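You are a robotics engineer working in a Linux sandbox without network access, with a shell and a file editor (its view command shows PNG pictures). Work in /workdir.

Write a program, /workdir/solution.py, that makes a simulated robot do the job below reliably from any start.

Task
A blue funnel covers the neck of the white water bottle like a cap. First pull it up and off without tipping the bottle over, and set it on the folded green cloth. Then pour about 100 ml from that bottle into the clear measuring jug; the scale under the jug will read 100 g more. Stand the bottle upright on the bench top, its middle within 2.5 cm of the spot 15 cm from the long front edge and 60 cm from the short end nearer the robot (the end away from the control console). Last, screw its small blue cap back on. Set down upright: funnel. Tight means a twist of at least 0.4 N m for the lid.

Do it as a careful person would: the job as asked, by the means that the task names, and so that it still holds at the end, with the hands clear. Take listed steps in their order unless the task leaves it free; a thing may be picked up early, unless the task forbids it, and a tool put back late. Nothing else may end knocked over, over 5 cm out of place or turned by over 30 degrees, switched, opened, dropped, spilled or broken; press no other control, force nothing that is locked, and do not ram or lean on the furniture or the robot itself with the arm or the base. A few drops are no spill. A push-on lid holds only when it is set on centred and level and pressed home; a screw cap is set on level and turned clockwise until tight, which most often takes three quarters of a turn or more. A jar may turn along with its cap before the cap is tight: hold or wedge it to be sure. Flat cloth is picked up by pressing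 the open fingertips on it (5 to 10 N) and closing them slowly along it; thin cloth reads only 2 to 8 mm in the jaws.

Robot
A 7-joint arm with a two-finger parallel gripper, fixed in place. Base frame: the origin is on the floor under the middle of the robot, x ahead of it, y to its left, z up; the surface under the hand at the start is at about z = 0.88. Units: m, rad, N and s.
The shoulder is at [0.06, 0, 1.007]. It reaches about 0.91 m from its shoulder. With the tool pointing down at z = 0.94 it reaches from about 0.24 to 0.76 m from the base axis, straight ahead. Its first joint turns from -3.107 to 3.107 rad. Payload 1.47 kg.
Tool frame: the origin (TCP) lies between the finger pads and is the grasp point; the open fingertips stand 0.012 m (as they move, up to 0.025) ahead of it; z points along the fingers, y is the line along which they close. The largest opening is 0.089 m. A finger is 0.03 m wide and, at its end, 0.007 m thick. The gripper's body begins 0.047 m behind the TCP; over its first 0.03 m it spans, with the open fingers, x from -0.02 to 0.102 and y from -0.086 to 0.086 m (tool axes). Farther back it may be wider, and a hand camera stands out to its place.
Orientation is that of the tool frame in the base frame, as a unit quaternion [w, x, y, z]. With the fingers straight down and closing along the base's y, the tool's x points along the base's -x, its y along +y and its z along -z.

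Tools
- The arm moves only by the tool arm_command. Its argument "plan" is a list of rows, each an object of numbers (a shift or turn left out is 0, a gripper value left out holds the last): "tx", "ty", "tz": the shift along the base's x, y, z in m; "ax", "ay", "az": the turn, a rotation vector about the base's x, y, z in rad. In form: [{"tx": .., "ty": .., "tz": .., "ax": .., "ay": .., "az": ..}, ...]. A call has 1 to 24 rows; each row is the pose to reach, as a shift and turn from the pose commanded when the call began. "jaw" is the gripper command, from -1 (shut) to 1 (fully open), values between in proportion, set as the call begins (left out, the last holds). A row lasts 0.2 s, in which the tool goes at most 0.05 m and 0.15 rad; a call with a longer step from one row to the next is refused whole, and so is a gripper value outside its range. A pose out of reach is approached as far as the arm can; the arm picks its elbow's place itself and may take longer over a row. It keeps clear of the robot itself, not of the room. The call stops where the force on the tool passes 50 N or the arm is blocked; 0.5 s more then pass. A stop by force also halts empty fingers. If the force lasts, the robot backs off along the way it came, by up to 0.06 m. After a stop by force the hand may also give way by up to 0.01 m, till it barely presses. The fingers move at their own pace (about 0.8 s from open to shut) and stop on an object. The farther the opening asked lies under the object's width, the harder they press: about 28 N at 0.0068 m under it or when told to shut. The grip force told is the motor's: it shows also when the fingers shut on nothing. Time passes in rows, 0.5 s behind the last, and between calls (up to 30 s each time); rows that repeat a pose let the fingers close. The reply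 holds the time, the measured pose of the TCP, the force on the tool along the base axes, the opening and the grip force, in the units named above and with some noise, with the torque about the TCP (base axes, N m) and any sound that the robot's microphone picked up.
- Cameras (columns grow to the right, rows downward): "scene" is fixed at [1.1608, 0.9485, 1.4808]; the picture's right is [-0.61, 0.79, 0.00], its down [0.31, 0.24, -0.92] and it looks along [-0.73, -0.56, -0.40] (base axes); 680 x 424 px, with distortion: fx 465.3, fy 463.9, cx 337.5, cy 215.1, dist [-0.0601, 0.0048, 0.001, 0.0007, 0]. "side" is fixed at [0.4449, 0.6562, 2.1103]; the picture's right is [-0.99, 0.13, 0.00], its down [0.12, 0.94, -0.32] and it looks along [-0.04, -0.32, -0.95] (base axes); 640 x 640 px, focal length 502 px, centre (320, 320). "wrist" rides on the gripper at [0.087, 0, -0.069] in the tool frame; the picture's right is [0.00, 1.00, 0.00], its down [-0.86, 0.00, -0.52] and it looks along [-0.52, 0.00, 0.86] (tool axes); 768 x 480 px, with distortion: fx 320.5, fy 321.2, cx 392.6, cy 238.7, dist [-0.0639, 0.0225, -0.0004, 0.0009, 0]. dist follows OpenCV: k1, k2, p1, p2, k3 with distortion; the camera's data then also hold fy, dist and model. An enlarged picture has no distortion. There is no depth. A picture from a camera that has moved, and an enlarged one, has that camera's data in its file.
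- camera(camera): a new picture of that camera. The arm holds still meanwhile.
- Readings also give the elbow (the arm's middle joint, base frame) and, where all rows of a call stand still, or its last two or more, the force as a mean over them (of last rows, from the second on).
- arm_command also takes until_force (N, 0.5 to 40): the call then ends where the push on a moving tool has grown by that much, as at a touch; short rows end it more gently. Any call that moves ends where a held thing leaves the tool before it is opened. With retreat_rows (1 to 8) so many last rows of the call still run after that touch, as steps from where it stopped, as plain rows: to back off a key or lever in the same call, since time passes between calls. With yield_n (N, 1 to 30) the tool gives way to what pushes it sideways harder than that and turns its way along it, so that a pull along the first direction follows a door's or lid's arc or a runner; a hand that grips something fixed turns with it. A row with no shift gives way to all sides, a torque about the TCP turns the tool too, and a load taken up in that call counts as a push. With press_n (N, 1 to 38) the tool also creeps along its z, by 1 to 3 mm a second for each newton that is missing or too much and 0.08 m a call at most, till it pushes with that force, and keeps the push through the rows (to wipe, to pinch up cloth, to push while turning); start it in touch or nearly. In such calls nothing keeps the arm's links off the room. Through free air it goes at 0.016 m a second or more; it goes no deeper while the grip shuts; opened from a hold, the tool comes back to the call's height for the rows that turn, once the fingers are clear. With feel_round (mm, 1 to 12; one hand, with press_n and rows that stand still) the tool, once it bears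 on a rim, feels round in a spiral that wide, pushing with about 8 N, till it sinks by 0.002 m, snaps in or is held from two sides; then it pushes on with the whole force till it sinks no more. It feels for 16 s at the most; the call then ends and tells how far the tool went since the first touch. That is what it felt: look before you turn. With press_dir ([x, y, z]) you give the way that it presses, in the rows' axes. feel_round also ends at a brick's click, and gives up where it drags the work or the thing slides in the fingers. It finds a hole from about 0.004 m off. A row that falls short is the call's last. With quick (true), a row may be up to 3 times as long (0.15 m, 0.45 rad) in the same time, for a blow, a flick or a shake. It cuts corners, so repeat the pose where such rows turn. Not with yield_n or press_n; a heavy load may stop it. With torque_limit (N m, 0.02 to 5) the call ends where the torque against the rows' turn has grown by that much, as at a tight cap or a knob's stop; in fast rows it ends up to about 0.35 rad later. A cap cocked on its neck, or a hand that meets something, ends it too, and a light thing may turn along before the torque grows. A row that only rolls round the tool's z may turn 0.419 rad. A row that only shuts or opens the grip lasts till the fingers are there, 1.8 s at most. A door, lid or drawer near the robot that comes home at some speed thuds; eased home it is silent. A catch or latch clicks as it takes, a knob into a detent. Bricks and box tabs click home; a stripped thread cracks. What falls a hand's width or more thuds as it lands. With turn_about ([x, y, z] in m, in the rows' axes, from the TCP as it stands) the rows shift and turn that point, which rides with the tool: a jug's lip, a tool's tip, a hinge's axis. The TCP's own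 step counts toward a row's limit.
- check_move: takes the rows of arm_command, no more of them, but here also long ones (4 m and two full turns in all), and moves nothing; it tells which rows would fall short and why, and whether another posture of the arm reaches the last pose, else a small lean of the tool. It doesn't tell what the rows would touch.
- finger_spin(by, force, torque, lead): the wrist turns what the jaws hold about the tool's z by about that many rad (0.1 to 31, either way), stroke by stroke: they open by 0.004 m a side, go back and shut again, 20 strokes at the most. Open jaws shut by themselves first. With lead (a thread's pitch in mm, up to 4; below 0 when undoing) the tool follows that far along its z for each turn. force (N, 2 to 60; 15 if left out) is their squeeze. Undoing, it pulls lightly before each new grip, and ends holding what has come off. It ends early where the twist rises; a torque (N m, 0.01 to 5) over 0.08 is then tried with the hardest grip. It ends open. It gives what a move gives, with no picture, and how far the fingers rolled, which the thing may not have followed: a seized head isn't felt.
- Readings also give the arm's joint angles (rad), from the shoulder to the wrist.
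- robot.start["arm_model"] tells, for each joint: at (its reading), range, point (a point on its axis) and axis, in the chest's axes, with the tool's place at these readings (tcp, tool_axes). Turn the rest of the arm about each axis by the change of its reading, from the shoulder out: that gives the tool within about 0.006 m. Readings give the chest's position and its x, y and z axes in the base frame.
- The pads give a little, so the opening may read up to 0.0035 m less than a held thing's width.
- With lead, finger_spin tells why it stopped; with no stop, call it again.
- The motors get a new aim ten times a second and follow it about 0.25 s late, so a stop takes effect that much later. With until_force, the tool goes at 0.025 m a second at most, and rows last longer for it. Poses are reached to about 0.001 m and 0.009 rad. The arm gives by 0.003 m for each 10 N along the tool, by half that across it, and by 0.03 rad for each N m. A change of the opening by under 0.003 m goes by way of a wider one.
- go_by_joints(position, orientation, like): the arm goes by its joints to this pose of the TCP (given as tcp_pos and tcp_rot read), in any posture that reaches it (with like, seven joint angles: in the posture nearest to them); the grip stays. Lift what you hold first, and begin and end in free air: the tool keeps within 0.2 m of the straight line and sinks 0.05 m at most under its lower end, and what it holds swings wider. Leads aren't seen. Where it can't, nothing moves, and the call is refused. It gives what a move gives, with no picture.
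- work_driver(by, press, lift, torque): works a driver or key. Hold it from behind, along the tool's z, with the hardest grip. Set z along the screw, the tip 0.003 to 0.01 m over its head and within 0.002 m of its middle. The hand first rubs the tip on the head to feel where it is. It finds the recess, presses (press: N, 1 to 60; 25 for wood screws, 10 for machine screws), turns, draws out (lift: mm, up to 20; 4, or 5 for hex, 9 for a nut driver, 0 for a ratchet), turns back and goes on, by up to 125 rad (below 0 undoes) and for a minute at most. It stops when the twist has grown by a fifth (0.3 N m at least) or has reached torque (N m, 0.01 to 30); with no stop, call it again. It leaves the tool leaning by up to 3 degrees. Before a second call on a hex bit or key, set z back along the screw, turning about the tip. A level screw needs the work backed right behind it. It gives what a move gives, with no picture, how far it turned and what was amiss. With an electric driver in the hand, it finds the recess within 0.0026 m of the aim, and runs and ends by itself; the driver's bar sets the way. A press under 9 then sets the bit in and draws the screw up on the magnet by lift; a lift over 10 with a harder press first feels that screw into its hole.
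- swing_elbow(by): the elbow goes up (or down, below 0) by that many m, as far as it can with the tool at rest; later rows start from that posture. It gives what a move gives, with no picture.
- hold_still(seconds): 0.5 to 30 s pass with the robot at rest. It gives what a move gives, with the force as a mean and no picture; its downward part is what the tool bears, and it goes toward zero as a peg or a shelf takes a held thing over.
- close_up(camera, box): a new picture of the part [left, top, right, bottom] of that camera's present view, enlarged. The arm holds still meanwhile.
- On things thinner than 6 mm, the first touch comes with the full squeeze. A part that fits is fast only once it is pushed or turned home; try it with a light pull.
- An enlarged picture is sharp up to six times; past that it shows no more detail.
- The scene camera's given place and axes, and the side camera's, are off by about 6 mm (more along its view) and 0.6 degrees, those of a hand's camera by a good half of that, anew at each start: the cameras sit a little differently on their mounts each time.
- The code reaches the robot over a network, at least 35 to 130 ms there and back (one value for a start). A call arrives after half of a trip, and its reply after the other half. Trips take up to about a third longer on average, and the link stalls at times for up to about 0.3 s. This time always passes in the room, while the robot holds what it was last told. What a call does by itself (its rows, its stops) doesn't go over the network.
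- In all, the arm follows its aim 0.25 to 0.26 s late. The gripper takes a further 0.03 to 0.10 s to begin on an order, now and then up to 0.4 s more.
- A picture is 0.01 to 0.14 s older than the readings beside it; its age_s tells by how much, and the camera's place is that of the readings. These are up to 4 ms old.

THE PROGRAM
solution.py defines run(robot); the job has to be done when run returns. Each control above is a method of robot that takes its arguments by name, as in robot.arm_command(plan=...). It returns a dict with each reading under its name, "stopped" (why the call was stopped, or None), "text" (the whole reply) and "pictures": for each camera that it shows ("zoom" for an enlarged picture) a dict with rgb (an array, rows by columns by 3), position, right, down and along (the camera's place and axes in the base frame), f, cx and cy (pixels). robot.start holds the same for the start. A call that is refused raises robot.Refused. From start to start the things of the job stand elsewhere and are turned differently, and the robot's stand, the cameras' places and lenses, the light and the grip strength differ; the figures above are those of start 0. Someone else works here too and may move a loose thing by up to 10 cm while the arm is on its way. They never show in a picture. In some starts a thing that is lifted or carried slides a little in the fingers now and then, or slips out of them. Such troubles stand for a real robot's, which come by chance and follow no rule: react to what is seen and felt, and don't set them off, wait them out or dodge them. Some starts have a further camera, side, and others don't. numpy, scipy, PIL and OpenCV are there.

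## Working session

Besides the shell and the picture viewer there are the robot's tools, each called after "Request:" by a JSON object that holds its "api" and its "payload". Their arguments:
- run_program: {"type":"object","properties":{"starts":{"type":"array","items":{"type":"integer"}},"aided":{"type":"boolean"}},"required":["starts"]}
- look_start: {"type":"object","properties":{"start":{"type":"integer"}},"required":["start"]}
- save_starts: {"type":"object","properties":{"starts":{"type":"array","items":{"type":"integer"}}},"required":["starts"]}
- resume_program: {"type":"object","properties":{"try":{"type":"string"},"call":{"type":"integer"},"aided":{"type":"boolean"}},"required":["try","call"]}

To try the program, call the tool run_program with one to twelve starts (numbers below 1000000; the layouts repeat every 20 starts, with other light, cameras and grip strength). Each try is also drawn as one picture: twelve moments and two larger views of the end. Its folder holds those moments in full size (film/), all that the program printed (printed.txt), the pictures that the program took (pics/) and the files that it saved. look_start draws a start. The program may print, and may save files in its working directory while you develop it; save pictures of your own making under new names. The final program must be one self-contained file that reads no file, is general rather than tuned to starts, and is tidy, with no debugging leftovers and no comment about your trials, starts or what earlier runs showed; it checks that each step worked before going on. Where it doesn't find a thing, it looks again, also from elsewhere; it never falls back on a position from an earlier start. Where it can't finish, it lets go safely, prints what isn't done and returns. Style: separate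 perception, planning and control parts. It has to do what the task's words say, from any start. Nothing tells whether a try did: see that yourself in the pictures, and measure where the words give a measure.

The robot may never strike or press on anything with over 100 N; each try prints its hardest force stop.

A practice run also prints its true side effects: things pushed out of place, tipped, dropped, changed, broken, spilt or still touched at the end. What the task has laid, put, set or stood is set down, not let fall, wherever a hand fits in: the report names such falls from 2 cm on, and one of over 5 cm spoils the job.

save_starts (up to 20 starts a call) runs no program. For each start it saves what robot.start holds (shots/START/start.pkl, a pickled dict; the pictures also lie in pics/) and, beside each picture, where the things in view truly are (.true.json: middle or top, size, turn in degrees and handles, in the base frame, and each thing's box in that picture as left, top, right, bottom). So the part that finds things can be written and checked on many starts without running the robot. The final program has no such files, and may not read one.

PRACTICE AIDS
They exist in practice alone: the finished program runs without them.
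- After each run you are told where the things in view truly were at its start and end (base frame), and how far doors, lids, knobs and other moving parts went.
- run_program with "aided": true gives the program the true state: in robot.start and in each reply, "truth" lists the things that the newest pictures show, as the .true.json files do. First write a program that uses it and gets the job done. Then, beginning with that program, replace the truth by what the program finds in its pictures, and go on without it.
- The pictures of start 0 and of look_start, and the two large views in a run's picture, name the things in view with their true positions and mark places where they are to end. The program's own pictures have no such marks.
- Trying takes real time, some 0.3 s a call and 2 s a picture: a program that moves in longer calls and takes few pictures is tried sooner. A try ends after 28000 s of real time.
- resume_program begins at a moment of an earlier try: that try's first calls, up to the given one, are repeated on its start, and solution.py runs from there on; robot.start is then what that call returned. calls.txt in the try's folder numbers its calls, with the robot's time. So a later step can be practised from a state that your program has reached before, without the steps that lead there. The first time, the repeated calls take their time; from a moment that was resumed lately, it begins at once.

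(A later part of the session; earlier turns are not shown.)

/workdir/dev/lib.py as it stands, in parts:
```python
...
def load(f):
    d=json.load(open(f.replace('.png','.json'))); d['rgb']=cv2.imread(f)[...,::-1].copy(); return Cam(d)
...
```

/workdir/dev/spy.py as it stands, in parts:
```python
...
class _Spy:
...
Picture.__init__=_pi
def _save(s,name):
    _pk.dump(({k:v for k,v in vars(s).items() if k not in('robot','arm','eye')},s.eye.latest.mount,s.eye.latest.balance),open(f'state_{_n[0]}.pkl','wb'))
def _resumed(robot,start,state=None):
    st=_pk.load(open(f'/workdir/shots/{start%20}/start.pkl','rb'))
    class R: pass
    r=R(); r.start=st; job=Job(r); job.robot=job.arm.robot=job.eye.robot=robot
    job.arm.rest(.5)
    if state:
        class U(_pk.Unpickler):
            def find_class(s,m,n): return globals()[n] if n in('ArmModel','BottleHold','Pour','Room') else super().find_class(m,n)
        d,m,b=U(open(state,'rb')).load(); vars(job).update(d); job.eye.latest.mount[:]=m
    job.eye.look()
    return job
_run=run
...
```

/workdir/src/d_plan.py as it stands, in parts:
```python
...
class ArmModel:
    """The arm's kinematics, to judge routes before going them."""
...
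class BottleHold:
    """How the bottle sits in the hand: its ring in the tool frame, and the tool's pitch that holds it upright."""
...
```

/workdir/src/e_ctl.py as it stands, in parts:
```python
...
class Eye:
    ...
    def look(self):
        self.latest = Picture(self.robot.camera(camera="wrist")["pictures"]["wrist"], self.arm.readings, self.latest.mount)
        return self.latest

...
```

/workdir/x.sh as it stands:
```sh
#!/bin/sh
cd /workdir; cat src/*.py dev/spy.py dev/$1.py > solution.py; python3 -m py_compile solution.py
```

```bash
cd /workdir; python3 - <<'E'
s=open('dev/spy.py').read()
a=s.index('def _save('); b=s.index('def _resumed(')
s=s[:a]+'''def _save(s,name):
    d={k:v for k,v in vars(s).items() if k not in('robot','arm','eye','model','hold')}
    _pk.dump((d,s.eye.latest.mount,s.hold and vars(s.hold),s.robot.start.get('arm_model') and {k:s.robot.start[k] for k in('arm_model','chest position')}),open(f'state_{_n[0]}.pkl','wb'))
'''+s[b:]
a=s.index('        class U(_pk'); b=s.index('    job.eye.look()\n    return job')
s=s[:a]+'''        d,m,h,am=_pk.load(open(state,'rb')); vars(job).update(d); job.eye.latest.mount[:]=m; job.hold=h and BottleHold(**h)
        if am: job.model=ArmModel(am)
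'''+s[b:]
open('dev/spy.py','w').write(s)
E
./x.sh x6
```

```text
(no output)
```

Request:
{"api": "resume_program", "payload": {"try": "019_start3", "call": 193, "aided": true}}

```text
start 3: the program ran to its end; ended at 364 s after 58 calls; force stops 0; side effects: none; picture: runs/024_start3/film.png
truly, at the start (base frame, m): funnel middle [0.529, 0.175, 1.069], turned -15.0 degrees; folded cleaning cloth middle [0.184, 0.665, 0.89], turned 161.0 degrees; rinse water bottle middle [0.52, 0.178, 0.974], turned -15.0 degrees; measuring jug middle [0.674, 0.017, 0.97], turned -45.0 degrees; bench top top [0.212, 0.566, 0.88], turned -45.0 degrees; lid middle [0.29, 0.318, 0.888], turned -45.0 degrees
truly, at the end (base frame, m): funnel middle [0.193, 0.666, 0.963], turned 41.0 degrees; folded cleaning cloth middle [0.184, 0.665, 0.89], turned 161.0 degrees; rinse water bottle middle [0.417, 0.266, 0.974], turned -34.0 degrees; measuring jug middle [0.674, 0.017, 0.97], turned -45.0 degrees; bench top top [0.212, 0.566, 0.88], turned -45.0 degrees; lid middle [0.417, 0.266, 1.064], turned 54.0 degrees
```

```bash
cd /workdir; R=$(ls -d runs/* | tail -1); grep -v -E '^ [0-9]+ (close_up|camera|check|hold_)' $R/log.txt | sed 's/ q \[.*//; s/ T \[.*\] lean/ lean/' | cut -c1-170 | tail -n +8;  cat $R/printed.txt | tail -5
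```

```text
== screw_cap
== run_cap_down
 5 arm_c 3 {'jaw': 0.1910112359550562} 280.6  [0.4145, 0.2622, 1.1262] F [-0.15, 0.29, -0.07] lean [0.1 0.5] w 0.0523
== enter
 7 arm_c 5  282.2  [0.4144, 0.2635, 1.1808] F [-0.13, -0.13, 0.54] lean [0.1 0.5] w 0.0523
 8 go_by 0  286.5  [0.4157, 0.2635, 1.1821] F [0.3, -0.1, -0.2] lean [-0.1  0.1] w 0.0523
   way 1.79 [ 0.6 -0.   0.   1.5 -0.   1.7  0.5] 
 11 arm_c 4  288.9  [0.4147, 0.2656, 1.1248] F [0.33, 0.26, -0.43] lean [-0.1  0.1] w 0.0523
   > find_capped_bottle [0.4162 0.2637 0.88  ]
 13 arm_c 24  295.4  [0.416, 0.2609, 1.1238] F [-1.0, 0.2, 0.1] lean [-0.4  0.3] w 0.0523
 14 arm_c 2  296.4  [0.416, 0.2609, 1.1237] F [0.29, -0.15, 0.13] lean [-0.4  0.3] w 0.0523
   > find_capped_bottle [0.4155 0.2631 0.88  ]
 16 arm_c 1  298.4  [0.416, 0.2609, 1.1237] F [-0.1, -0.4, -0.2] lean [-0.4  0.3] w 0.0523
 17 arm_c 4  299.7  [0.414, 0.263, 1.1008] F [0.07, -0.05, 0.25] lean [-0.1 -0.1] w 0.0523
 18 arm_c 3  300.9  [0.4171, 0.2638, 1.1005] F [0.15, 0.06, 0.39] lean [0.3 0.1] w 0.0523
 19 arm_c 3  302.0  [0.4164, 0.2631, 1.1006] F [-0.32, 0.16, -0.18] lean [-0.1 -0.1] w 0.0523
 20 arm_c 3  303.1  [0.416, 0.2642, 1.1008] F [-0.28, -0.1, 0.11] lean [-0.1 -0.1] w 0.0523
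 21 arm_c 5 {'until_force': 2.5} 304.7  [0.4165, 0.2643, 1.0842] F [0.06, -0.17, 0.0] lean [-0.1 -0.1] w 0.0523
 22 arm_c 3 {'jaw': -1.0} 306.2  [0.4163, 0.2645, 1.0844] F [0.22, -0.59, 0.16] lean [-0.1 -0.1] w 0.0338
     TRUTH rinse water bottle [0.417, 0.263, 0.974] yaw 15.0 tilt 1
     TRUTH lid [0.416, 0.264, 1.067] yaw -2.0 tilt 1
 24 arm_c 5 {'press_n': 20.0} 308.8  [0.417, 0.264, 1.0843] F [-1.24, -3.36, 15.52] lean [0.2 0.2] w 0.0338
 25 arm_c 21 {'press_n': 20.0, 'torque_limit': 0.14} 314.2 stopped in row 21: the torque grew by the amount [0.4173, 0.2658, 1.081] F [-0.6, 0.0, 0.3] lean [0.6 0.6] w 0.
     TRUTH rinse water bottle [0.417, 0.266, 0.974] yaw -34.0 tilt 0
     TRUTH lid [0.417, 0.266, 1.064] yaw 62.0 tilt 0
 26 arm_c 3 {'jaw': 0.1910112359550562} 315.7  [0.4176, 0.2659, 1.081] F [-0.25, 0.19, 0.14] lean [0.6 0.6] w 0.0535
 27 arm_c 4  317.1  [0.4174, 0.2655, 1.106] F [-0.1, 0.11, 0.01] lean [0.6 0.6] w 0.0535
== tighten_cap
 28 arm_c 3 {'jaw': 0.1910112359550562} 318.2  [0.4174, 0.2655, 1.1059] F [0.02, 0.19, -0.06] lean [0.6 0.6] w 0.0535
== enter
 30 arm_c 5  319.8  [0.4184, 0.2653, 1.1816] F [-0.09, -0.25, 0.75] lean [0.6 0.6] w 0.0535
 31 go_by 0  322.9  [0.416, 0.2633, 1.1818] F [-0.7, -0.2, -0.4] lean [-0.1  0.2] w 0.0535
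   way 1.79 [ 0.6 -0.   0.   1.5 -0.   1.7  0.5] 
 34 arm_c 4  325.3  [0.4185, 0.2651, 1.1232] F [0.24, -0.13, -0.15] lean [ 0.  -0.3] w 0.0535
   > find_capped_bottle [0.4181 0.2673 0.88  ]
 36 arm_c 24  331.5  [0.4134, 0.2614, 1.1262] F [0.0, -0.2, 0.5] lean [0.1 0. ] w 0.0535
 37 arm_c 2  332.5  [0.4134, 0.2613, 1.1262] F [-0.08, 0.11, -0.06] lean [0.1 0. ] w 0.0535
   > find_capped_bottle [0.4152 0.2666 0.88  ]
 39 arm_c 3 {'jaw': -0.6853932584269662} 334.8  [0.4134, 0.2613, 1.1262] F [0.14, 0.01, -0.08] lean [0.1 0. ] w 0.0137
 40 arm_c 4  336.1  [0.4167, 0.2675, 1.1003] F [0.13, 0.12, -0.17] lean [0.1 0. ] w 0.0137
 41 arm_c 3  337.2  [0.4168, 0.2674, 1.1015] F [0.26, -0.07, 0.28] lean [-0.2 -0.2] w 0.0137
 42 arm_c 7 {'until_force': 3.0} 338.9 stopped in row 6: the force on the tool changed  [0.4162, 0.2667, 1.0971] F [0.7, -0.5, 0.4] lean [-0.2 -0.2] w 0.0137
 43 arm_c 6  340.6  [0.4164, 0.2676, 1.0968] F [-1.33, -1.39, 8.91] lean [ 0.  -0.1] w 0.0137
 44 arm_c 6  342.4  [0.416, 0.2669, 1.0962] F [-2.93, -1.28, 21.54] lean [0.4 0.6] w 0.0137
 45 arm_c 6  344.1  [0.4159, 0.2667, 1.096] F [-1.76, -0.56, 34.36] lean [0.4 0.5] w 0.0144
 46 arm_c 6  345.8  [0.416, 0.2667, 1.0959] F [-1.8, -1.26, 42.13] lean [0.3 0.6] w 0.0148
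 47 arm_c 6  347.6  [0.4155, 0.267, 1.0959] F [3.55, 2.49, 45.28] lean [ 0.4 -0.1] w 0.0148
 48 arm_c 6  349.3  [0.416, 0.2675, 1.096] F [-0.47, 0.08, 47.93] lean [ 0.1 -0.3] w 0.0155
 49 arm_c 16 {'torque_limit': 0.45} 352.0 stopped in row 5: the torque grew by the amount  [0.4169, 0.268, 1.0969] F [0.5, 0.3, 2.7] lean [ 0.1 -0.2] w 0.0138
 50 arm_c 3  353.1  [0.4159, 0.2673, 1.1133] F [-0.51, -0.12, 0.27] lean [-0.  -0.2] w 0.0138
 51 arm_c 3  354.3  [0.4179, 0.2683, 1.1145] F [-0.06, 0.17, 0.04] lean [-0.2  0.2] w 0.0138
 52 arm_c 3  355.4  [0.417, 0.2678, 1.1144] F [0.34, -0.32, 0.11] lean [-0.  -0.2] w 0.0138
 53 arm_c 3 {'jaw': 1.0} 357.3  [0.4171, 0.2678, 1.1143] F [0.06, -0.06, -0.09] lean [-0.  -0.2] w 0.0889
== search capped bottle
== enter
 55 arm_c 5  358.9  [0.4158, 0.2682, 1.1831] F [-0.57, -0.33, 0.69] lean [-0.  -0.2] w 0.0889
 56 go_by 0  362.4  [0.2773, 0.1622, 1.1821] F [-0.3, 0.4, -0.1] lean  w 0.0889
   way 2.81 [ 0.6 -1.1 -0.   2.4 -0.   1.3  0. ] 
   > find_capped_bottle [0.4175 0.2679 0.88  ]
real 154.06181454658508
```

```bash
cd /workdir && ls && cat build.sh && wc -l src/*.py && cat src/f_job.py
```

```text
__pycache__
build.sh
dev
kin0.py
mont.py
pics
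runs
shots
solution.py
src
start0
tr.py
v
x.sh
#!/bin/sh
# ./build.sh dev -> with logging wrapper; ./build.sh -> final
cd /workdir; cat src/*.py > solution.py; [ "$1" = dev ] && cat dev/spy.py >> solution.py; python3 -m py_compile solution.py && wc -l solution.py
  138 src/a_head.py
  160 src/b_pic.py
  351 src/c_things.py
  338 src/d_plan.py
  165 src/e_ctl.py
  505 src/f_job.py
 1657 total
# ======================================================================================
# The job
# ======================================================================================

GRIP_WIDTHS = {"funnel": (0.008, 0.026), "bottle": (0.064, 0.076), "cap": (0.029, 0.038)}
FINDERS = {"funnel": find_funnel, "cloth": find_cloth, "cap": find_cap, "bottle": find_bottle,
           "capped bottle": find_capped_bottle}
CAP_OPENING, PRESS_OPENING = 0.053, 0.014
SPOT_TOLERANCE = 0.012
GRAMS_PER_NEWTON = 1000 / 9.81


class Job:
    """The steps. Each begins by looking and ends by checking, so that it can be run again after trouble."""

    def __init__(self, robot):
        self.robot = robot
        self.arm = Arm(robot)
        self.eye = Eye(robot, self.arm)
        self.model = ArmModel(robot.start)
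        self.places = {}
        self.bench = self.spot = self.display = None
        self.held = self.home = None
        self.hold = self.pitch_error = None
        self.empty_reading = self.full_weight = None

    # ---------------------------------------------------------------- getting about

    def room(self, without=()):
        shapes = {"funnel": (FUNNEL_HEIGHT, 0.02), "bottle": (CAPPED_HEIGHT, BOTTLE_RADIUS), "jug": (0.0, 0.072)}
        things = [(self.places[name] + height * UP, radius) for name, (height, radius) in shapes.items()
                  if name in self.places and name not in without]
        return Room(things) if self.bench is None else Room(things, self.bench[0], self.bench[2])

    @property
    def safe_z(self):
        """The height from which the arm may swing by its joints."""
        return 0.11 + max([top[2] for top, _ in self.room().things], default=BENCH_Z + FUNNEL_SEAT + FUNNEL_HEIGHT)

    def rise(self):
        position, axes = self.arm.pose
        if position[2] < self.safe_z - 0.01:
            routes = [[raised((position, axes), self.safe_z - 0.07),
                       (at_height(position - inward * heading(self.model.radial(position)), self.safe_z), axes)]
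                      for inward in (0.0, 0.06, 0.12, -0.06)]
            self.arm.move(*next(filter(self.arm.can_go, routes), routes[0]))

    def enter(self, ways):
        """Swings the empty hand to the beginning of the best way that the arm can really go."""
        self.rise()
        for way in islice(best_first(ways), 10):
            if self.arm.jump(way.route[0], way.first) and (len(way.route) == 1 or self.arm.can_go(way.route[1:])):
                return way
        raise Trouble("no way found for the arm")

    def choose(self, options):
        """The best way on from the present posture."""
        for way in best_first(self.model.judged(options, self.room(without=[self.held]), self.arm.joints)):
            if self.arm.can_go(way.route):
                return way
        raise Trouble(f"no way found for the arm with the {self.held}")

    # ---------------------------------------------------------------- looking

    def view(self, target, distance=0.24, swing=0):
        self.enter(self.model.judged(view_options(self.model, target, distance, self.safe_z, swing), self.room()))
        return self.eye.look()

    def search(self, name, find, last_seen=None):
        """Looks from one place after another until find gives something."""
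        for target, swing in search_targets(self.model, last_seen):
            try:
                found = find([self.view(target, swing=swing)])
            except Trouble:
                continue
            if found is not None:
                return found
        raise Trouble(f"the {name} was not found")

    def locate(self, name):
        self.places[name] = self.search(name, FINDERS[name], self.places.get(name))
        return self.places[name]

    def survey(self):
        """Calibrates the camera and finds the things and the bench's edges."""
        pictures = [self.eye.latest]
        for pose in survey_poses(self.model):
            if any(self.arm.jump(pose, joints) for joints in self.model.postures(pose)):
                pictures.append(self.eye.look())
        calibrate_mount(pictures)
        for name in ("funnel", "cloth", "cap"):
            found = FINDERS[name](pictures)
            self.places[name] = self.locate(name) if found is None else found
        self.places["bottle"] = at_height(self.places["funnel"], BENCH_Z)
        self.display = find_display(pictures) or self.search("scale", find_display)
        self.places["jug"] = at_height(self.plate(), BENCH_Z + SCALE_HEIGHT + JUG_HEIGHT)

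        def find_edges(more):
            pictures.extend(more)
            return find_bench(pictures, self.places.values())

        self.bench = find_edges([]) or self.search("bench's corner", find_edges, self.display[0])
        corner, along, inward = self.bench
        self.spot = corner + SPOT_FROM_END * along + SPOT_FROM_FRONT * inward

    def plate(self):
        middle, along = self.display
        return middle + DISPLAY_TO_PLATE * heading(along + np.pi / 2)

    # ---------------------------------------------------------------- picking up and setting down

    def approach(self, name, ways_to, stages):
        """Goes along the first stages of a way to a thing, looking at each; starts over if it is not where it was.

        Gives the way, shifted to where the thing was last seen.
        """
        for _ in range(5):
            planned = self.places[name]
            way = self.enter(ways_to(planned))
            shift = np.zeros(3)
            for stage, pose in enumerate(way.route[:stages]):
                if stage:
                    pose = shifted(pose, shift)
                    (self.arm.creep if pose[0][2] < BENCH_Z + BOTTLE_HEIGHT else self.arm.move)(pose)
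                seen = FINDERS[name]([self.eye.look()])
                if seen is None or norm(seen - planned) > 0.015:
                    break
                self.places[name], shift = seen, seen - planned
            else:
                return [shifted(pose, shift) for pose in way.route]
            if stage:
                self.arm.move(*way.route[stage - 1::-1])
            self.places[name] = self.locate(name) if seen is None else seen
        raise Trouble(f"the {name} could not be approached")

    def grip(self, name):
        self.home = self.arm.pose
        self.arm.set_jaws(0.0)
        self.held = name
        self.check_grip()
        self.arm.ease_sideways()

    def check_grip(self):
        least, most = GRIP_WIDTHS[self.held]
        if not least < self.arm.opening < most:
            raise Trouble(f"the {self.held} is not in the hand")

    def carry(self, *route):
        self.arm.move(*route, step=0.03, angle=0.1)
        self.check_grip()

    def release(self):
        self.arm.set_jaws(CAP_OPENING if self.held == "cap" else FULL_OPENING)
        self.held = None

    def lower(self, pose):
        """Lowers the held thing at a pose until it is borne; gives how far above the pose that was."""
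        self.carry(shifted(pose, 0.02 * UP))
        if not self.arm.touch_down(0.04, 5.0 if self.held == "bottle" else 2.5):
            raise Trouble(f"the {self.held} met nothing to stand on")
        return self.arm.pose[0][2] - pose[0][2]

    def let_go(self):
        """Puts what is in the hand back where it was taken from, and draws the hand clear."""
        if self.held and GRIP_WIDTHS[self.held][0] < self.arm.opening:
            if apart(self.arm.pose[0], self.home[0]) > 0.01:
                z = max(self.arm.pose[0][2] + 0.02, self.home[0][2] + (BOTTLE_CARRY_LIFT if self.held == "bottle" else 0.03))
                self.arm.move(raised(self.arm.pose, z), raised(self.home, z), step=0.03, angle=0.1)
            if self.arm.pose[0][2] > self.home[0][2] + 0.03:
                self.arm.move(shifted(self.home, 0.03 * UP), step=0.03)
            self.arm.touch_down(0.045, 3.0)
        self.release()
        if self.arm.pose[0][2] < self.safe_z - 0.01:
            self.arm.send([backed(self.arm.pose, 0.08)], step=0.02)
        self.rise()
        self.arm.set_jaws(FULL_OPENING)

    # ---------------------------------------------------------------- the funnel

    def move_funnel(self):
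        def ways_to(foot):
            options = funnel_pick_options(self.model, foot, self.places["cloth"], self.safe_z)
            return self.model.judged(options, self.room(without=["funnel"]))

        route = self.approach("funnel", ways_to, 3)
        if self.places["funnel"][2] > BENCH_Z + FUNNEL_SEAT / 2:
            self.places["bottle"] = at_height(self.places["funnel"], BENCH_Z)
        self.arm.creep(route[3])
        self.grip("funnel")
        self.carry(raised(self.arm.pose, route[4][0][2]))

        position, axes = self.arm.pose
        for _ in range(3):
            way = self.choose(funnel_put_options(self.model, self.places["cloth"], np.arcsin(-axes[2, 2]), position[2]))
            self.carry(way.route[0])
            seen = find_cloth([self.eye.look()])
            if seen is None or apart(seen, self.places["cloth"]) < 0.012:
                break
            self.places["cloth"] = seen
        self.carry(way.route[1])
        self.lower(way.choice)
        self.release()
        self.places["funnel"] = way.choice[0] - FUNNEL_GRIP_HEIGHT * UP
        self.arm.move(backed(self.arm.pose, 0.16), step=0.02)
        self.check_funnel()

    def check_funnel(self):
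        picture = self.eye.look()
        for name in ("funnel", "cloth"):
            seen = FINDERS[name]([picture])
            self.places[name] = self.locate(name) if seen is None else seen
        if apart(self.places["funnel"], self.places["cloth"]) > CLOTH_SIDE / 2 - FUNNEL_RADIUS + 0.005:
            raise Trouble("the funnel is not on the cloth")

    # ---------------------------------------------------------------- the bottle

    def pick_bottle(self, ways_to):
        route = self.approach("bottle", ways_to, 3)
        self.arm.creep(route[3])
        self.grip("bottle")
        self.pitch_error = None
        self.check_hold()
        self.carry(shifted(self.arm.pose, 0.03 * UP))
        self.check_hold()
        self.carry(raised(self.arm.pose, route[4][0][2]))

    def check_hold(self):
        """Sees how the bottle sits in the hand now; gives the picture with the bottle masked out."""
        picture = self.eye.look()
        found = find_held_ring(picture, BOTTLE_GRIP_PITCH)
        if found is None:
            raise Trouble("the bottle is not seen in the hand")
        if self.pitch_error is None:
            self.pitch_error = found[1] - np.arcsin(-picture.tool[2, 2])
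        self.hold = BottleHold(found[0], found[1] - self.pitch_error)
        return self.hold.masked(picture)

    def read_jug(self, pictures):
        """Where the jug stands, with the scale read anew; or None."""
        jug = find_jug(pictures, self.plate())
        picture = self.eye.zoom(self.display[0], 0.05)
        self.display = find_display([picture]) or find_display(pictures) or self.display
        reading = read_scale(picture, self.display)
        if jug is None or reading is None:
            return None
        if self.empty_reading is None:
            self.empty_reading = reading
        return jug

    def pour_water(self):
        self.places["jug"] = self.search("jug on its scale", self.read_jug, self.places["jug"])
        self.locate("bottle")

        def ways_to(foot):
            pours = pour_options(BottleHold.intended(), self.places["jug"], self.display, self.eye.latest)
            return bottle_pick_ways(self.model, self.room(without=["bottle"]), foot, self.spot, pours)

        self.pick_bottle(ways_to)
        for _ in range(4):
            pour = self.choose(pour_options(self.hold, self.places["jug"], self.display, self.eye.latest)).choice
            self.carry(pour.lookout(self.hold))
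            seen = find_jug([self.check_hold()], self.plate())
            if seen is None:
                raise Trouble("the jug is not seen from the bottle")
            self.places["jug"] = seen
            if apart(seen, pour.jug) < 0.01:
                return self.tip_out(pour)
        raise Trouble("the jug does not stay put")

    def poured(self):
        """Grams poured: by the scale where it can be read, else by what the bottle has lost in weight."""
        reading = read_scale(self.eye.zoom(self.display[0], 0.045), self.display)
        weight = -self.arm.rest(8.0 if reading is None else 0.5)[2]
        lost = (self.full_weight - weight) * GRAMS_PER_NEWTON
        if reading is None:
            return lost
        if abs(reading - self.empty_reading - lost) > 70:
            raise Trouble("the scale does not gain what the bottle loses")
        return reading - self.empty_reading

    def tip_out(self, pour):
        """Tips the bottle step by step, allowing for the water that is still to come, until enough is in the jug."""
        grams_per_degree, flow_lag = 20.0, 3.0
        tilt = rad(60)
        self.carry(pour.pose(self.hold, 0.0), *pour.way(self.hold, 0.0, tilt))
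        try:
            if self.full_weight is None:
                self.full_weight = -self.arm.rest(12.0)[2]
            self.check_hold()
            while (grams := self.poured()) < POUR_GRAMS - 3:
                first, rate = grams, 0.0
                while grams + 0.8 * rate < POUR_GRAMS:
                    to_come = POUR_GRAMS + 4 - grams - flow_lag * rate
                    degrees = 2.0 if grams < first + 2 and to_come > 60 else np.clip(0.5 * to_come / grams_per_degree, 0.0, 1.0)
                    tilt += rad(max(degrees, 0.2 if rate < 0.7 else 0.0))
                    if tilt > rad(100):
                        raise Trouble("too little water runs out")
                    before, time = grams, self.arm.readings["clock"]
                    self.arm.move(pour.pose(self.hold, tilt), settle=0)
                    grams = self.poured()
                    rate = max(grams - before, 0.0) / (self.arm.readings["clock"] - time)
                tilt -= rad(5)
                self.arm.move(pour.pose(self.hold, tilt))
                self.arm.rest(2.0)
        finally:
            self.arm.move(*pour.way(self.hold, tilt, 0.0), pour.lookout(self.hold), step=0.03, angle=0.1)

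    def stand_bottle(self):
        if self.held is None:
            if apart(self.locate("cap"), self.spot) < BOTTLE_RADIUS + CAP_RADIUS + 0.02:
                self.shift_cap()
            self.locate("bottle")
            self.pick_bottle(lambda foot: self.model.judged(bottle_repick_options(self.model, foot, self.spot),
                                                            self.room(without=["bottle"])))
        way = self.choose(bottle_put_options(self.model, self.hold, self.spot))
        azimuth = bearing(way.choice[1][:, 2])
        self.carry(way.route[0], shifted(way.choice, 0.05 * UP))
        self.check_hold()
        if self.lower(self.hold.upright(self.spot, azimuth)) > CAP_HEIGHT / 2:
            raise Trouble("something lies on the bottle's spot")
        self.release()
        self.places["bottle"] = self.spot
        self.arm.move(backed(self.arm.pose, 0.075), step=0.015)
        self.arm.move(*way.route[3:])
        self.check_bottle(find_bottle([self.eye.look()]))

    def check_bottle(self, seen):
        self.places["bottle"] = self.locate("bottle") if seen is None else seen
        if apart(self.places["bottle"], self.spot) > SPOT_TOLERANCE:
            raise Trouble("the bottle is not on its spot")

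    # ---------------------------------------------------------------- the cap

    def shift_cap(self):
        """Takes the cap to a place with room round it."""
        taken = [self.spot] + [self.places[name] for name in ("bottle", "funnel", "cloth", "jug")]

        def ways_to(foot):
            options = cap_shift_options(self.model, foot, free_place(foot, taken, self.room()), self.safe_z)
            return self.model.judged(options, self.room())

        self.arm.set_jaws(CAP_OPENING)
        route = self.approach("cap", ways_to, 3)
        self.arm.creep(route[3])
        self.grip("cap")
        self.carry(route[4], route[5])
        self.arm.touch_down(0.03, 2.5)
        self.release()
        self.places["cap"] = self.places["cap"] + at_height(route[5][0] - route[4][0], 0.0)
        self.arm.move(route[6], step=0.02)

    def centre_on(self, name, views, height):
        """Where a thing stands, as the mean of two opposite views, in which the camera's errors cancel; or None."""
        seen = []
        for route in views:
            self.arm.move(*route)
            seen.append(FINDERS[name]([self.eye.zoom(self.places[name] + height * UP, 0.045)]))
            if seen[-1] is None or apart(seen[-1], self.places[name]) > 0.012:
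                return None
        self.places[name] = np.mean(seen, axis=0)
        return self.places[name]

    def pick_cap(self):
        self.arm.set_jaws(CAP_OPENING)
        for _ in range(4):
            planned = self.locate("cap")
            ways = list(islice(best_first(self.model.judged(cap_pick_options(self.model, planned, self.safe_z), self.room())), 4))
            if not ways:
                self.shift_cap()
                continue
            route = self.enter(ways).route
            foot = self.centre_on("cap", [route[1:2], route[2:4]], CAP_HEIGHT / 2)
            if foot is None:
                continue
            self.arm.move(shifted(route[4], foot - planned))
            seen = find_cap([self.eye.look()])
            if seen is not None and apart(seen, foot) < 0.005:
                break
            self.arm.move(route[3])
        else:
            raise Trouble("the cap could not be approached")
        self.arm.creep(shifted(route[5], foot - planned + 0.008 * UP))
        if not self.arm.touch_down(0.025, 3.0) or self.arm.pose[0][2] > route[5][0][2] + 0.004:
            raise Trouble("the fingers did not reach the bench beside the cap")
        self.arm.trim((at_height(foot, self.arm.pose[0][2] + CAP_GRIP_HEIGHT - FINGERTIP), route[5][1]))
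        self.grip("cap")

    def aim_cap(self, hang, axes):
        """From above the neck: the place of the tool that puts the held cap right over it."""
        self.carry(raised(self.arm.pose, BENCH_Z + BOTTLE_HEIGHT + hang + 0.025))
        self.carry((at_height(self.places["bottle"], self.arm.pose[0][2]), axes))
        picture = self.eye.zoom(self.places["bottle"] + BOTTLE_HEIGHT * UP, 0.045)
        foot, cap = find_bottle([picture]), find_held_cap(picture, hang)
        if foot is None or cap is None:
            raise Trouble("cap and neck are not seen together")
        self.places["bottle"] = foot
        return at_height(foot + picture.tcp - cap, BENCH_Z + BOTTLE_HEIGHT)

    def set_cap_on(self):
        """Lowers the cap at one place after another round the neck's middle until it sinks over the rim."""
        if apart(self.locate("bottle"), self.spot) > SPOT_TOLERANCE + 0.003:
            self.stand_bottle()
        self.pick_cap()
        hang = self.home[0][2] - BENCH_Z
        axes = tool_axes(self.model.radial(self.places["bottle"]), np.pi / 2)
        for attempt in range(18):
            if attempt % 3 == 0:
                rim = self.aim_cap(hang, axes)
            self.arm.trim((rim + 0.0001 * attempt * heading(2.4 * attempt) + (hang + 0.003) * UP, axes))
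            if not self.arm.touch_down(0.02, 3.0):
                raise Trouble("the cap did not meet the neck")
            self.check_grip()
            height = self.arm.pose[0][2] - rim[2]
            if height < hang - 0.005:
                self.release()
                self.places["capped bottle"] = self.places["bottle"]
                return self.arm.move(shifted(self.arm.pose, 0.04 * UP), step=0.015)
            hang = height
            self.arm.move(shifted(self.arm.pose, 0.003 * UP), settle=0)
        raise Trouble("the cap does not go over the neck")

    def over_cap(self):
        """Brings the open, upright hand over the middle of the cap on the bottle; gives the cap's top."""
        self.arm.set_jaws(CAP_OPENING)
        for _ in range(4):
            route = self.enter(self.model.judged(over_neck_options(self.model, self.places["capped bottle"], self.safe_z),
                                                 self.room())).route
            foot = self.centre_on("capped bottle", [route[1:2], route[2:]], CAPPED_HEIGHT - CAP_HEIGHT / 2)
            if foot is not None:
                self.places["bottle"] = foot
                return foot + CAPPED_HEIGHT * UP
            self.places["bottle"] = self.locate("capped bottle")
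        raise Trouble("the cap on the bottle could not be approached")

    def hover(self, top, height):
        """Stands the upright tool with its fingertips at a height over the cap's top."""
        self.arm.trim((top + (FINGERTIP + height) * UP, tool_axes(bearing(self.arm.pose[1][:, 0]), np.pi / 2)))

    def turn_cap(self, top, way):
        """One stroke with the cap between the pads, clockwise for way 1; tells whether the cap went hard."""
        self.arm.wind_back(-2.6 * way)
        self.hover(top, 0.006)
        self.arm.creep(shifted(self.arm.pose, -0.015 * UP))
        self.grip("cap")
        hard = self.arm.twist_gripped(5.2 * way, 20.0, 0.14 if way > 0 else 0.3)
        top = at_height(self.arm.pose[0], top[2])
        if hard and apart(top, self.spot) > SPOT_TOLERANCE + 0.003:
            lifted = shifted(self.arm.pose, 0.03 * UP)
            self.carry(lifted, (at_height(self.spot, lifted[0][2]), lifted[1]))
            self.arm.touch_down(0.05, 5.0)
            self.places["capped bottle"] = self.spot
        self.release()
        self.arm.move(shifted(self.arm.pose, 0.025 * UP), step=0.015)
        return hard

    def run_cap_down(self):
        """Turns the cap until it seats."""
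        top = self.over_cap()
        if not any(self.turn_cap(top, 1) for _ in range(3)):
            raise Trouble("the cap turns without seating")

    def tighten_cap(self):
        """Twists the cap with the fingertips pressed on its top, so that the bottle's foot grips the bench."""
        for margin in (0.05, 0.05, 0.035, 0.02, 0.01):
            top = self.over_cap()
            self.arm.set_jaws(PRESS_OPENING)
            self.hover(top, 0.007)
            if not self.arm.touch_down(0.012, 3.0):
                raise Trouble("the cap's top is not felt")
            if self.arm.pose[0][2] - FINGERTIP - top[2] > 0.005:
                self.hover(top, 0.012)
                self.arm.set_jaws(CAP_OPENING)
                self.turn_cap(top, -1)
                raise Trouble("the cap sits too high on its thread")
            tight = self.arm.twist_pressed(0.6, 47.0, TIGHT_TORQUE + margin)
            self.hover(at_height(self.arm.pose[0], top[2]), 0.02)
            if tight:
                return
        raise Trouble("the bottle turns before the cap is tight")

    def screw_cap(self):
        self.run_cap_down()
        self.tighten_cap()
        self.arm.set_jaws(FULL_OPENING)
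        if apart(self.locate("capped bottle"), self.spot) > SPOT_TOLERANCE + 0.006:
            raise Trouble("the capped bottle is not on its spot")


def run(robot):
    job = Job(robot)
    steps = [("find the things", job.survey), ("set the funnel on the cloth", job.move_funnel),
             ("pour the water", job.pour_water), ("stand the bottle on its spot", job.stand_bottle),
             ("set the cap on", job.set_cap_on), ("screw the cap tight", job.screw_cap)]
    for number, (what, step) in enumerate(steps):
        for _ in range(4):
            try:
                step()
                break
            except (Trouble, robot.Refused) as trouble:
                print(f"Trouble as I tried to {what}: {trouble}")
                job.let_go()
        else:
            print("Not done: " + "; ".join(what for what, _ in steps[number:]))
            return
    print("Done.")
```

```bash
cd /workdir && cat src/e_ctl.py
```

```text
# ======================================================================================
# Control
# ======================================================================================

MOST_ROWS = 24
FULL_OPENING = 0.089
ARM_GIVE = 0.0003


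class Arm:
    """Moves the arm to absolute poses, and keeps the latest readings."""

    def __init__(self, robot):
        self.robot = robot
        self.readings = robot.start

    @property
    def pose(self):
        return pose_of(self.readings)

    @property
    def joints(self):
        return np.array(self.readings["joint angles"])

    @property
    def opening(self):
        return self.readings["gripper_width"]

    @staticmethod
    def _row(change):
        return dict(zip(("tx", "ty", "tz", "ax", "ay", "az"), map(float, change)))

    def _rows(self, poses, origin):
        return [self._row(np.r_[position - origin[0], turn_vector(axes @ origin[1].T)]) for position, axes in poses]

    def is_at(self, pose, distance, angle):
        return norm(self.pose[0] - pose[0]) < distance and norm(turn_vector(self.pose[1] @ pose[1].T)) < angle

    def send(self, route, step=0.045, angle=0.14, settle=0, **options):
        """Goes along a route as far as it can; gives the reason if the robot stopped it."""
        origin, path = self.pose, []
        for start, end in zip([origin] + route, route):
            path += steps_between(start, end, step, angle)
        path += route[-1:] * settle
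        for first in range(0, len(path), MOST_ROWS):
            part = path[first:first + MOST_ROWS]
            self.readings = self.robot.arm_command(plan=self._rows(part, origin), **options)
            if self.readings["stopped"] or not self.is_at(part[-1], 0.015, 0.1):
                break
            origin = part[-1]
        return self.readings["stopped"]

    def move(self, *route, step=0.045, angle=0.14, settle=2, **options):
        stopped = self.send(list(route), step, angle, settle, **options)
        if stopped or not self.is_at(route[-1], 0.005, 0.05):
            raise Trouble(f"a move did not arrive ({stopped or 'out of reach'})")

    def creep(self, *route):
        """A slow move that gives up at the lightest touch."""
        self.move(*route, step=0.005, until_force=2.5)

    def trim(self, pose):
        """Goes to a pose, and again until the tool stands as near to it as the joints allow."""
        for _ in range(4):
            self.move(pose, step=0.02)
            if apart(self.pose[0], pose[0]) < 0.0005:
                break

    def touch_down(self, depth, force):
        """Sinks until the hand or what it holds meets something; tells whether it did."""
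        return bool(self.send([shifted(self.pose, -depth * UP)], step=0.002, until_force=force))

    def can_go(self, route):
        return "every row is in reach" in self.robot.check_move(plan=self._rows(route[:MOST_ROWS], self.pose))["text"]

    def jump(self, pose, joints):
        """Goes to a pose and posture by the joints; tells whether it got there."""
        x, y, z, w = Rotation.from_matrix(pose[1]).as_quat().tolist()
        try:
            self.readings = self.robot.go_by_joints(position=pose[0].tolist(), orientation=[w, x, y, z], like=joints.tolist())
        except self.robot.Refused:
            return False
        self.rest(0.5)
        return self.is_at(pose, 0.01, 0.05)

    def rest(self, seconds):
        """Holds still; gives the mean force on the tool."""
        self.readings = self.robot.hold_still(seconds=seconds)
        return np.array(self.readings["mean force"])

    def set_jaws(self, opening):
        self.readings = self.robot.arm_command(plan=[{}] * 3, jaw=2 * opening / FULL_OPENING - 1)
        return self.opening

    def ease_sideways(self):
        """Gives way to a sideways push, such as a grip that closed off centre."""
        push = at_height(self.rest(0.5), 0.0)
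        if norm(push) > 1.0:
            self.send([shifted(self.pose, np.clip(ARM_GIVE * push, -0.003, 0.003))], settle=1)

    def twist(self, angle, pace, axis=-UP, **options):
        """Turns the downward tool clockwise by pace a row; tells whether the torque limit ended the turn."""
        turns = np.linspace(0, angle, int(abs(angle) / pace) + 2)[1:]
        self.readings = self.robot.arm_command(plan=[self._row(np.r_[0, 0, 0, axis * a]) for a in turns], **options)
        return "torque" in (self.readings["stopped"] or "")

    def wind_back(self, wrist):
        """Turns the free, downward tool till the last joint reads this angle."""
        self.twist(wrist - self.joints[6], 0.35)

    def twist_gripped(self, angle, force, torque):
        """Turns what the jaws hold while pressing on it; tells whether it met the torque."""
        self.readings = self.robot.arm_command(plan=[{}] * 5, press_n=force)
        met = self.twist(angle, 0.25, press_n=force, torque_limit=torque)
        while (push := self.readings["ft_force"][2]) > 4.0:
            self.readings = self.robot.arm_command(plan=[{"tz": min(2 * ARM_GIVE * push, 0.02)}] * 2)
        return met

    def twist_pressed(self, angle, force, torque):
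        """Turns what the upright fingertips touch by pressing hard on it; tells whether it met the torque.

        The arm bends under the load, so the commanded pose has to lead the tool, both in place and in lean.
        """
        axis, lead, wanted = self.pose[1][:, 2], np.zeros(6), np.r_[-0.007 * UP, 0, 0, 0]
        for _ in range(10):
            push = self._change(wanted - lead)
            lead, lean = wanted, np.cross(self.pose[1][:, 2], -UP)
            if self.readings["stopped"]:
                return False
            if push[2] < 3.0 or (abs(push[2] - force) < 1.0 and norm(push[:2]) < 1.5 and norm(lean) < 0.012):
                break
            next_force = min(force, push[2] + 12, (push[2] + 2 * force) / 3)
            wanted = (lead + np.r_[ARM_GIVE * push[:2], 0, lean]) * min(next_force / push[2], 2.5)
        met = self.twist(angle, 0.04, turn(lead[3:]) @ axis, torque_limit=torque)
        if not self.readings["stopped"]:
            self._change(-lead)
        return met

    def _change(self, by):
        """Shifts and turns the commanded pose; gives the force on the tool after it."""
        self.readings = self.robot.arm_command(plan=[self._row(by * share) for share in (0.33, 0.67, 1, 1, 1, 1)])
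        return np.array(self.readings.get("mean force", self.readings["ft_force"]))


class Eye:
    """Takes pictures with the wrist camera."""

    def __init__(self, robot, arm):
        self.robot, self.arm = robot, arm
        self.latest = Picture(robot.start["pictures"]["wrist"], robot.start, np.zeros(6))

    def look(self):
        self.latest = Picture(self.robot.camera(camera="wrist")["pictures"]["wrist"], self.arm.readings, self.latest.mount)
        return self.latest

    def zoom(self, point, radius):
        """An enlarged picture of what lies within radius of a point."""
        view = self.latest.as_from(self.arm.pose)
        rim = view.project(point + radius * np.vstack([np.eye(3), -np.eye(3)]))
        half = view.size / 2 * np.clip((np.ptp(rim, axis=0) / view.size).max(), 1 / 6, 0.95)
        middle = np.clip(view.project(point), half, view.size - half)
        reply = self.robot.close_up(camera="wrist", box=np.r_[middle - half, middle + half].astype(int).tolist())
        return Picture(reply["pictures"]["zoom"], self.arm.readings, view.mount, view.balance)
```

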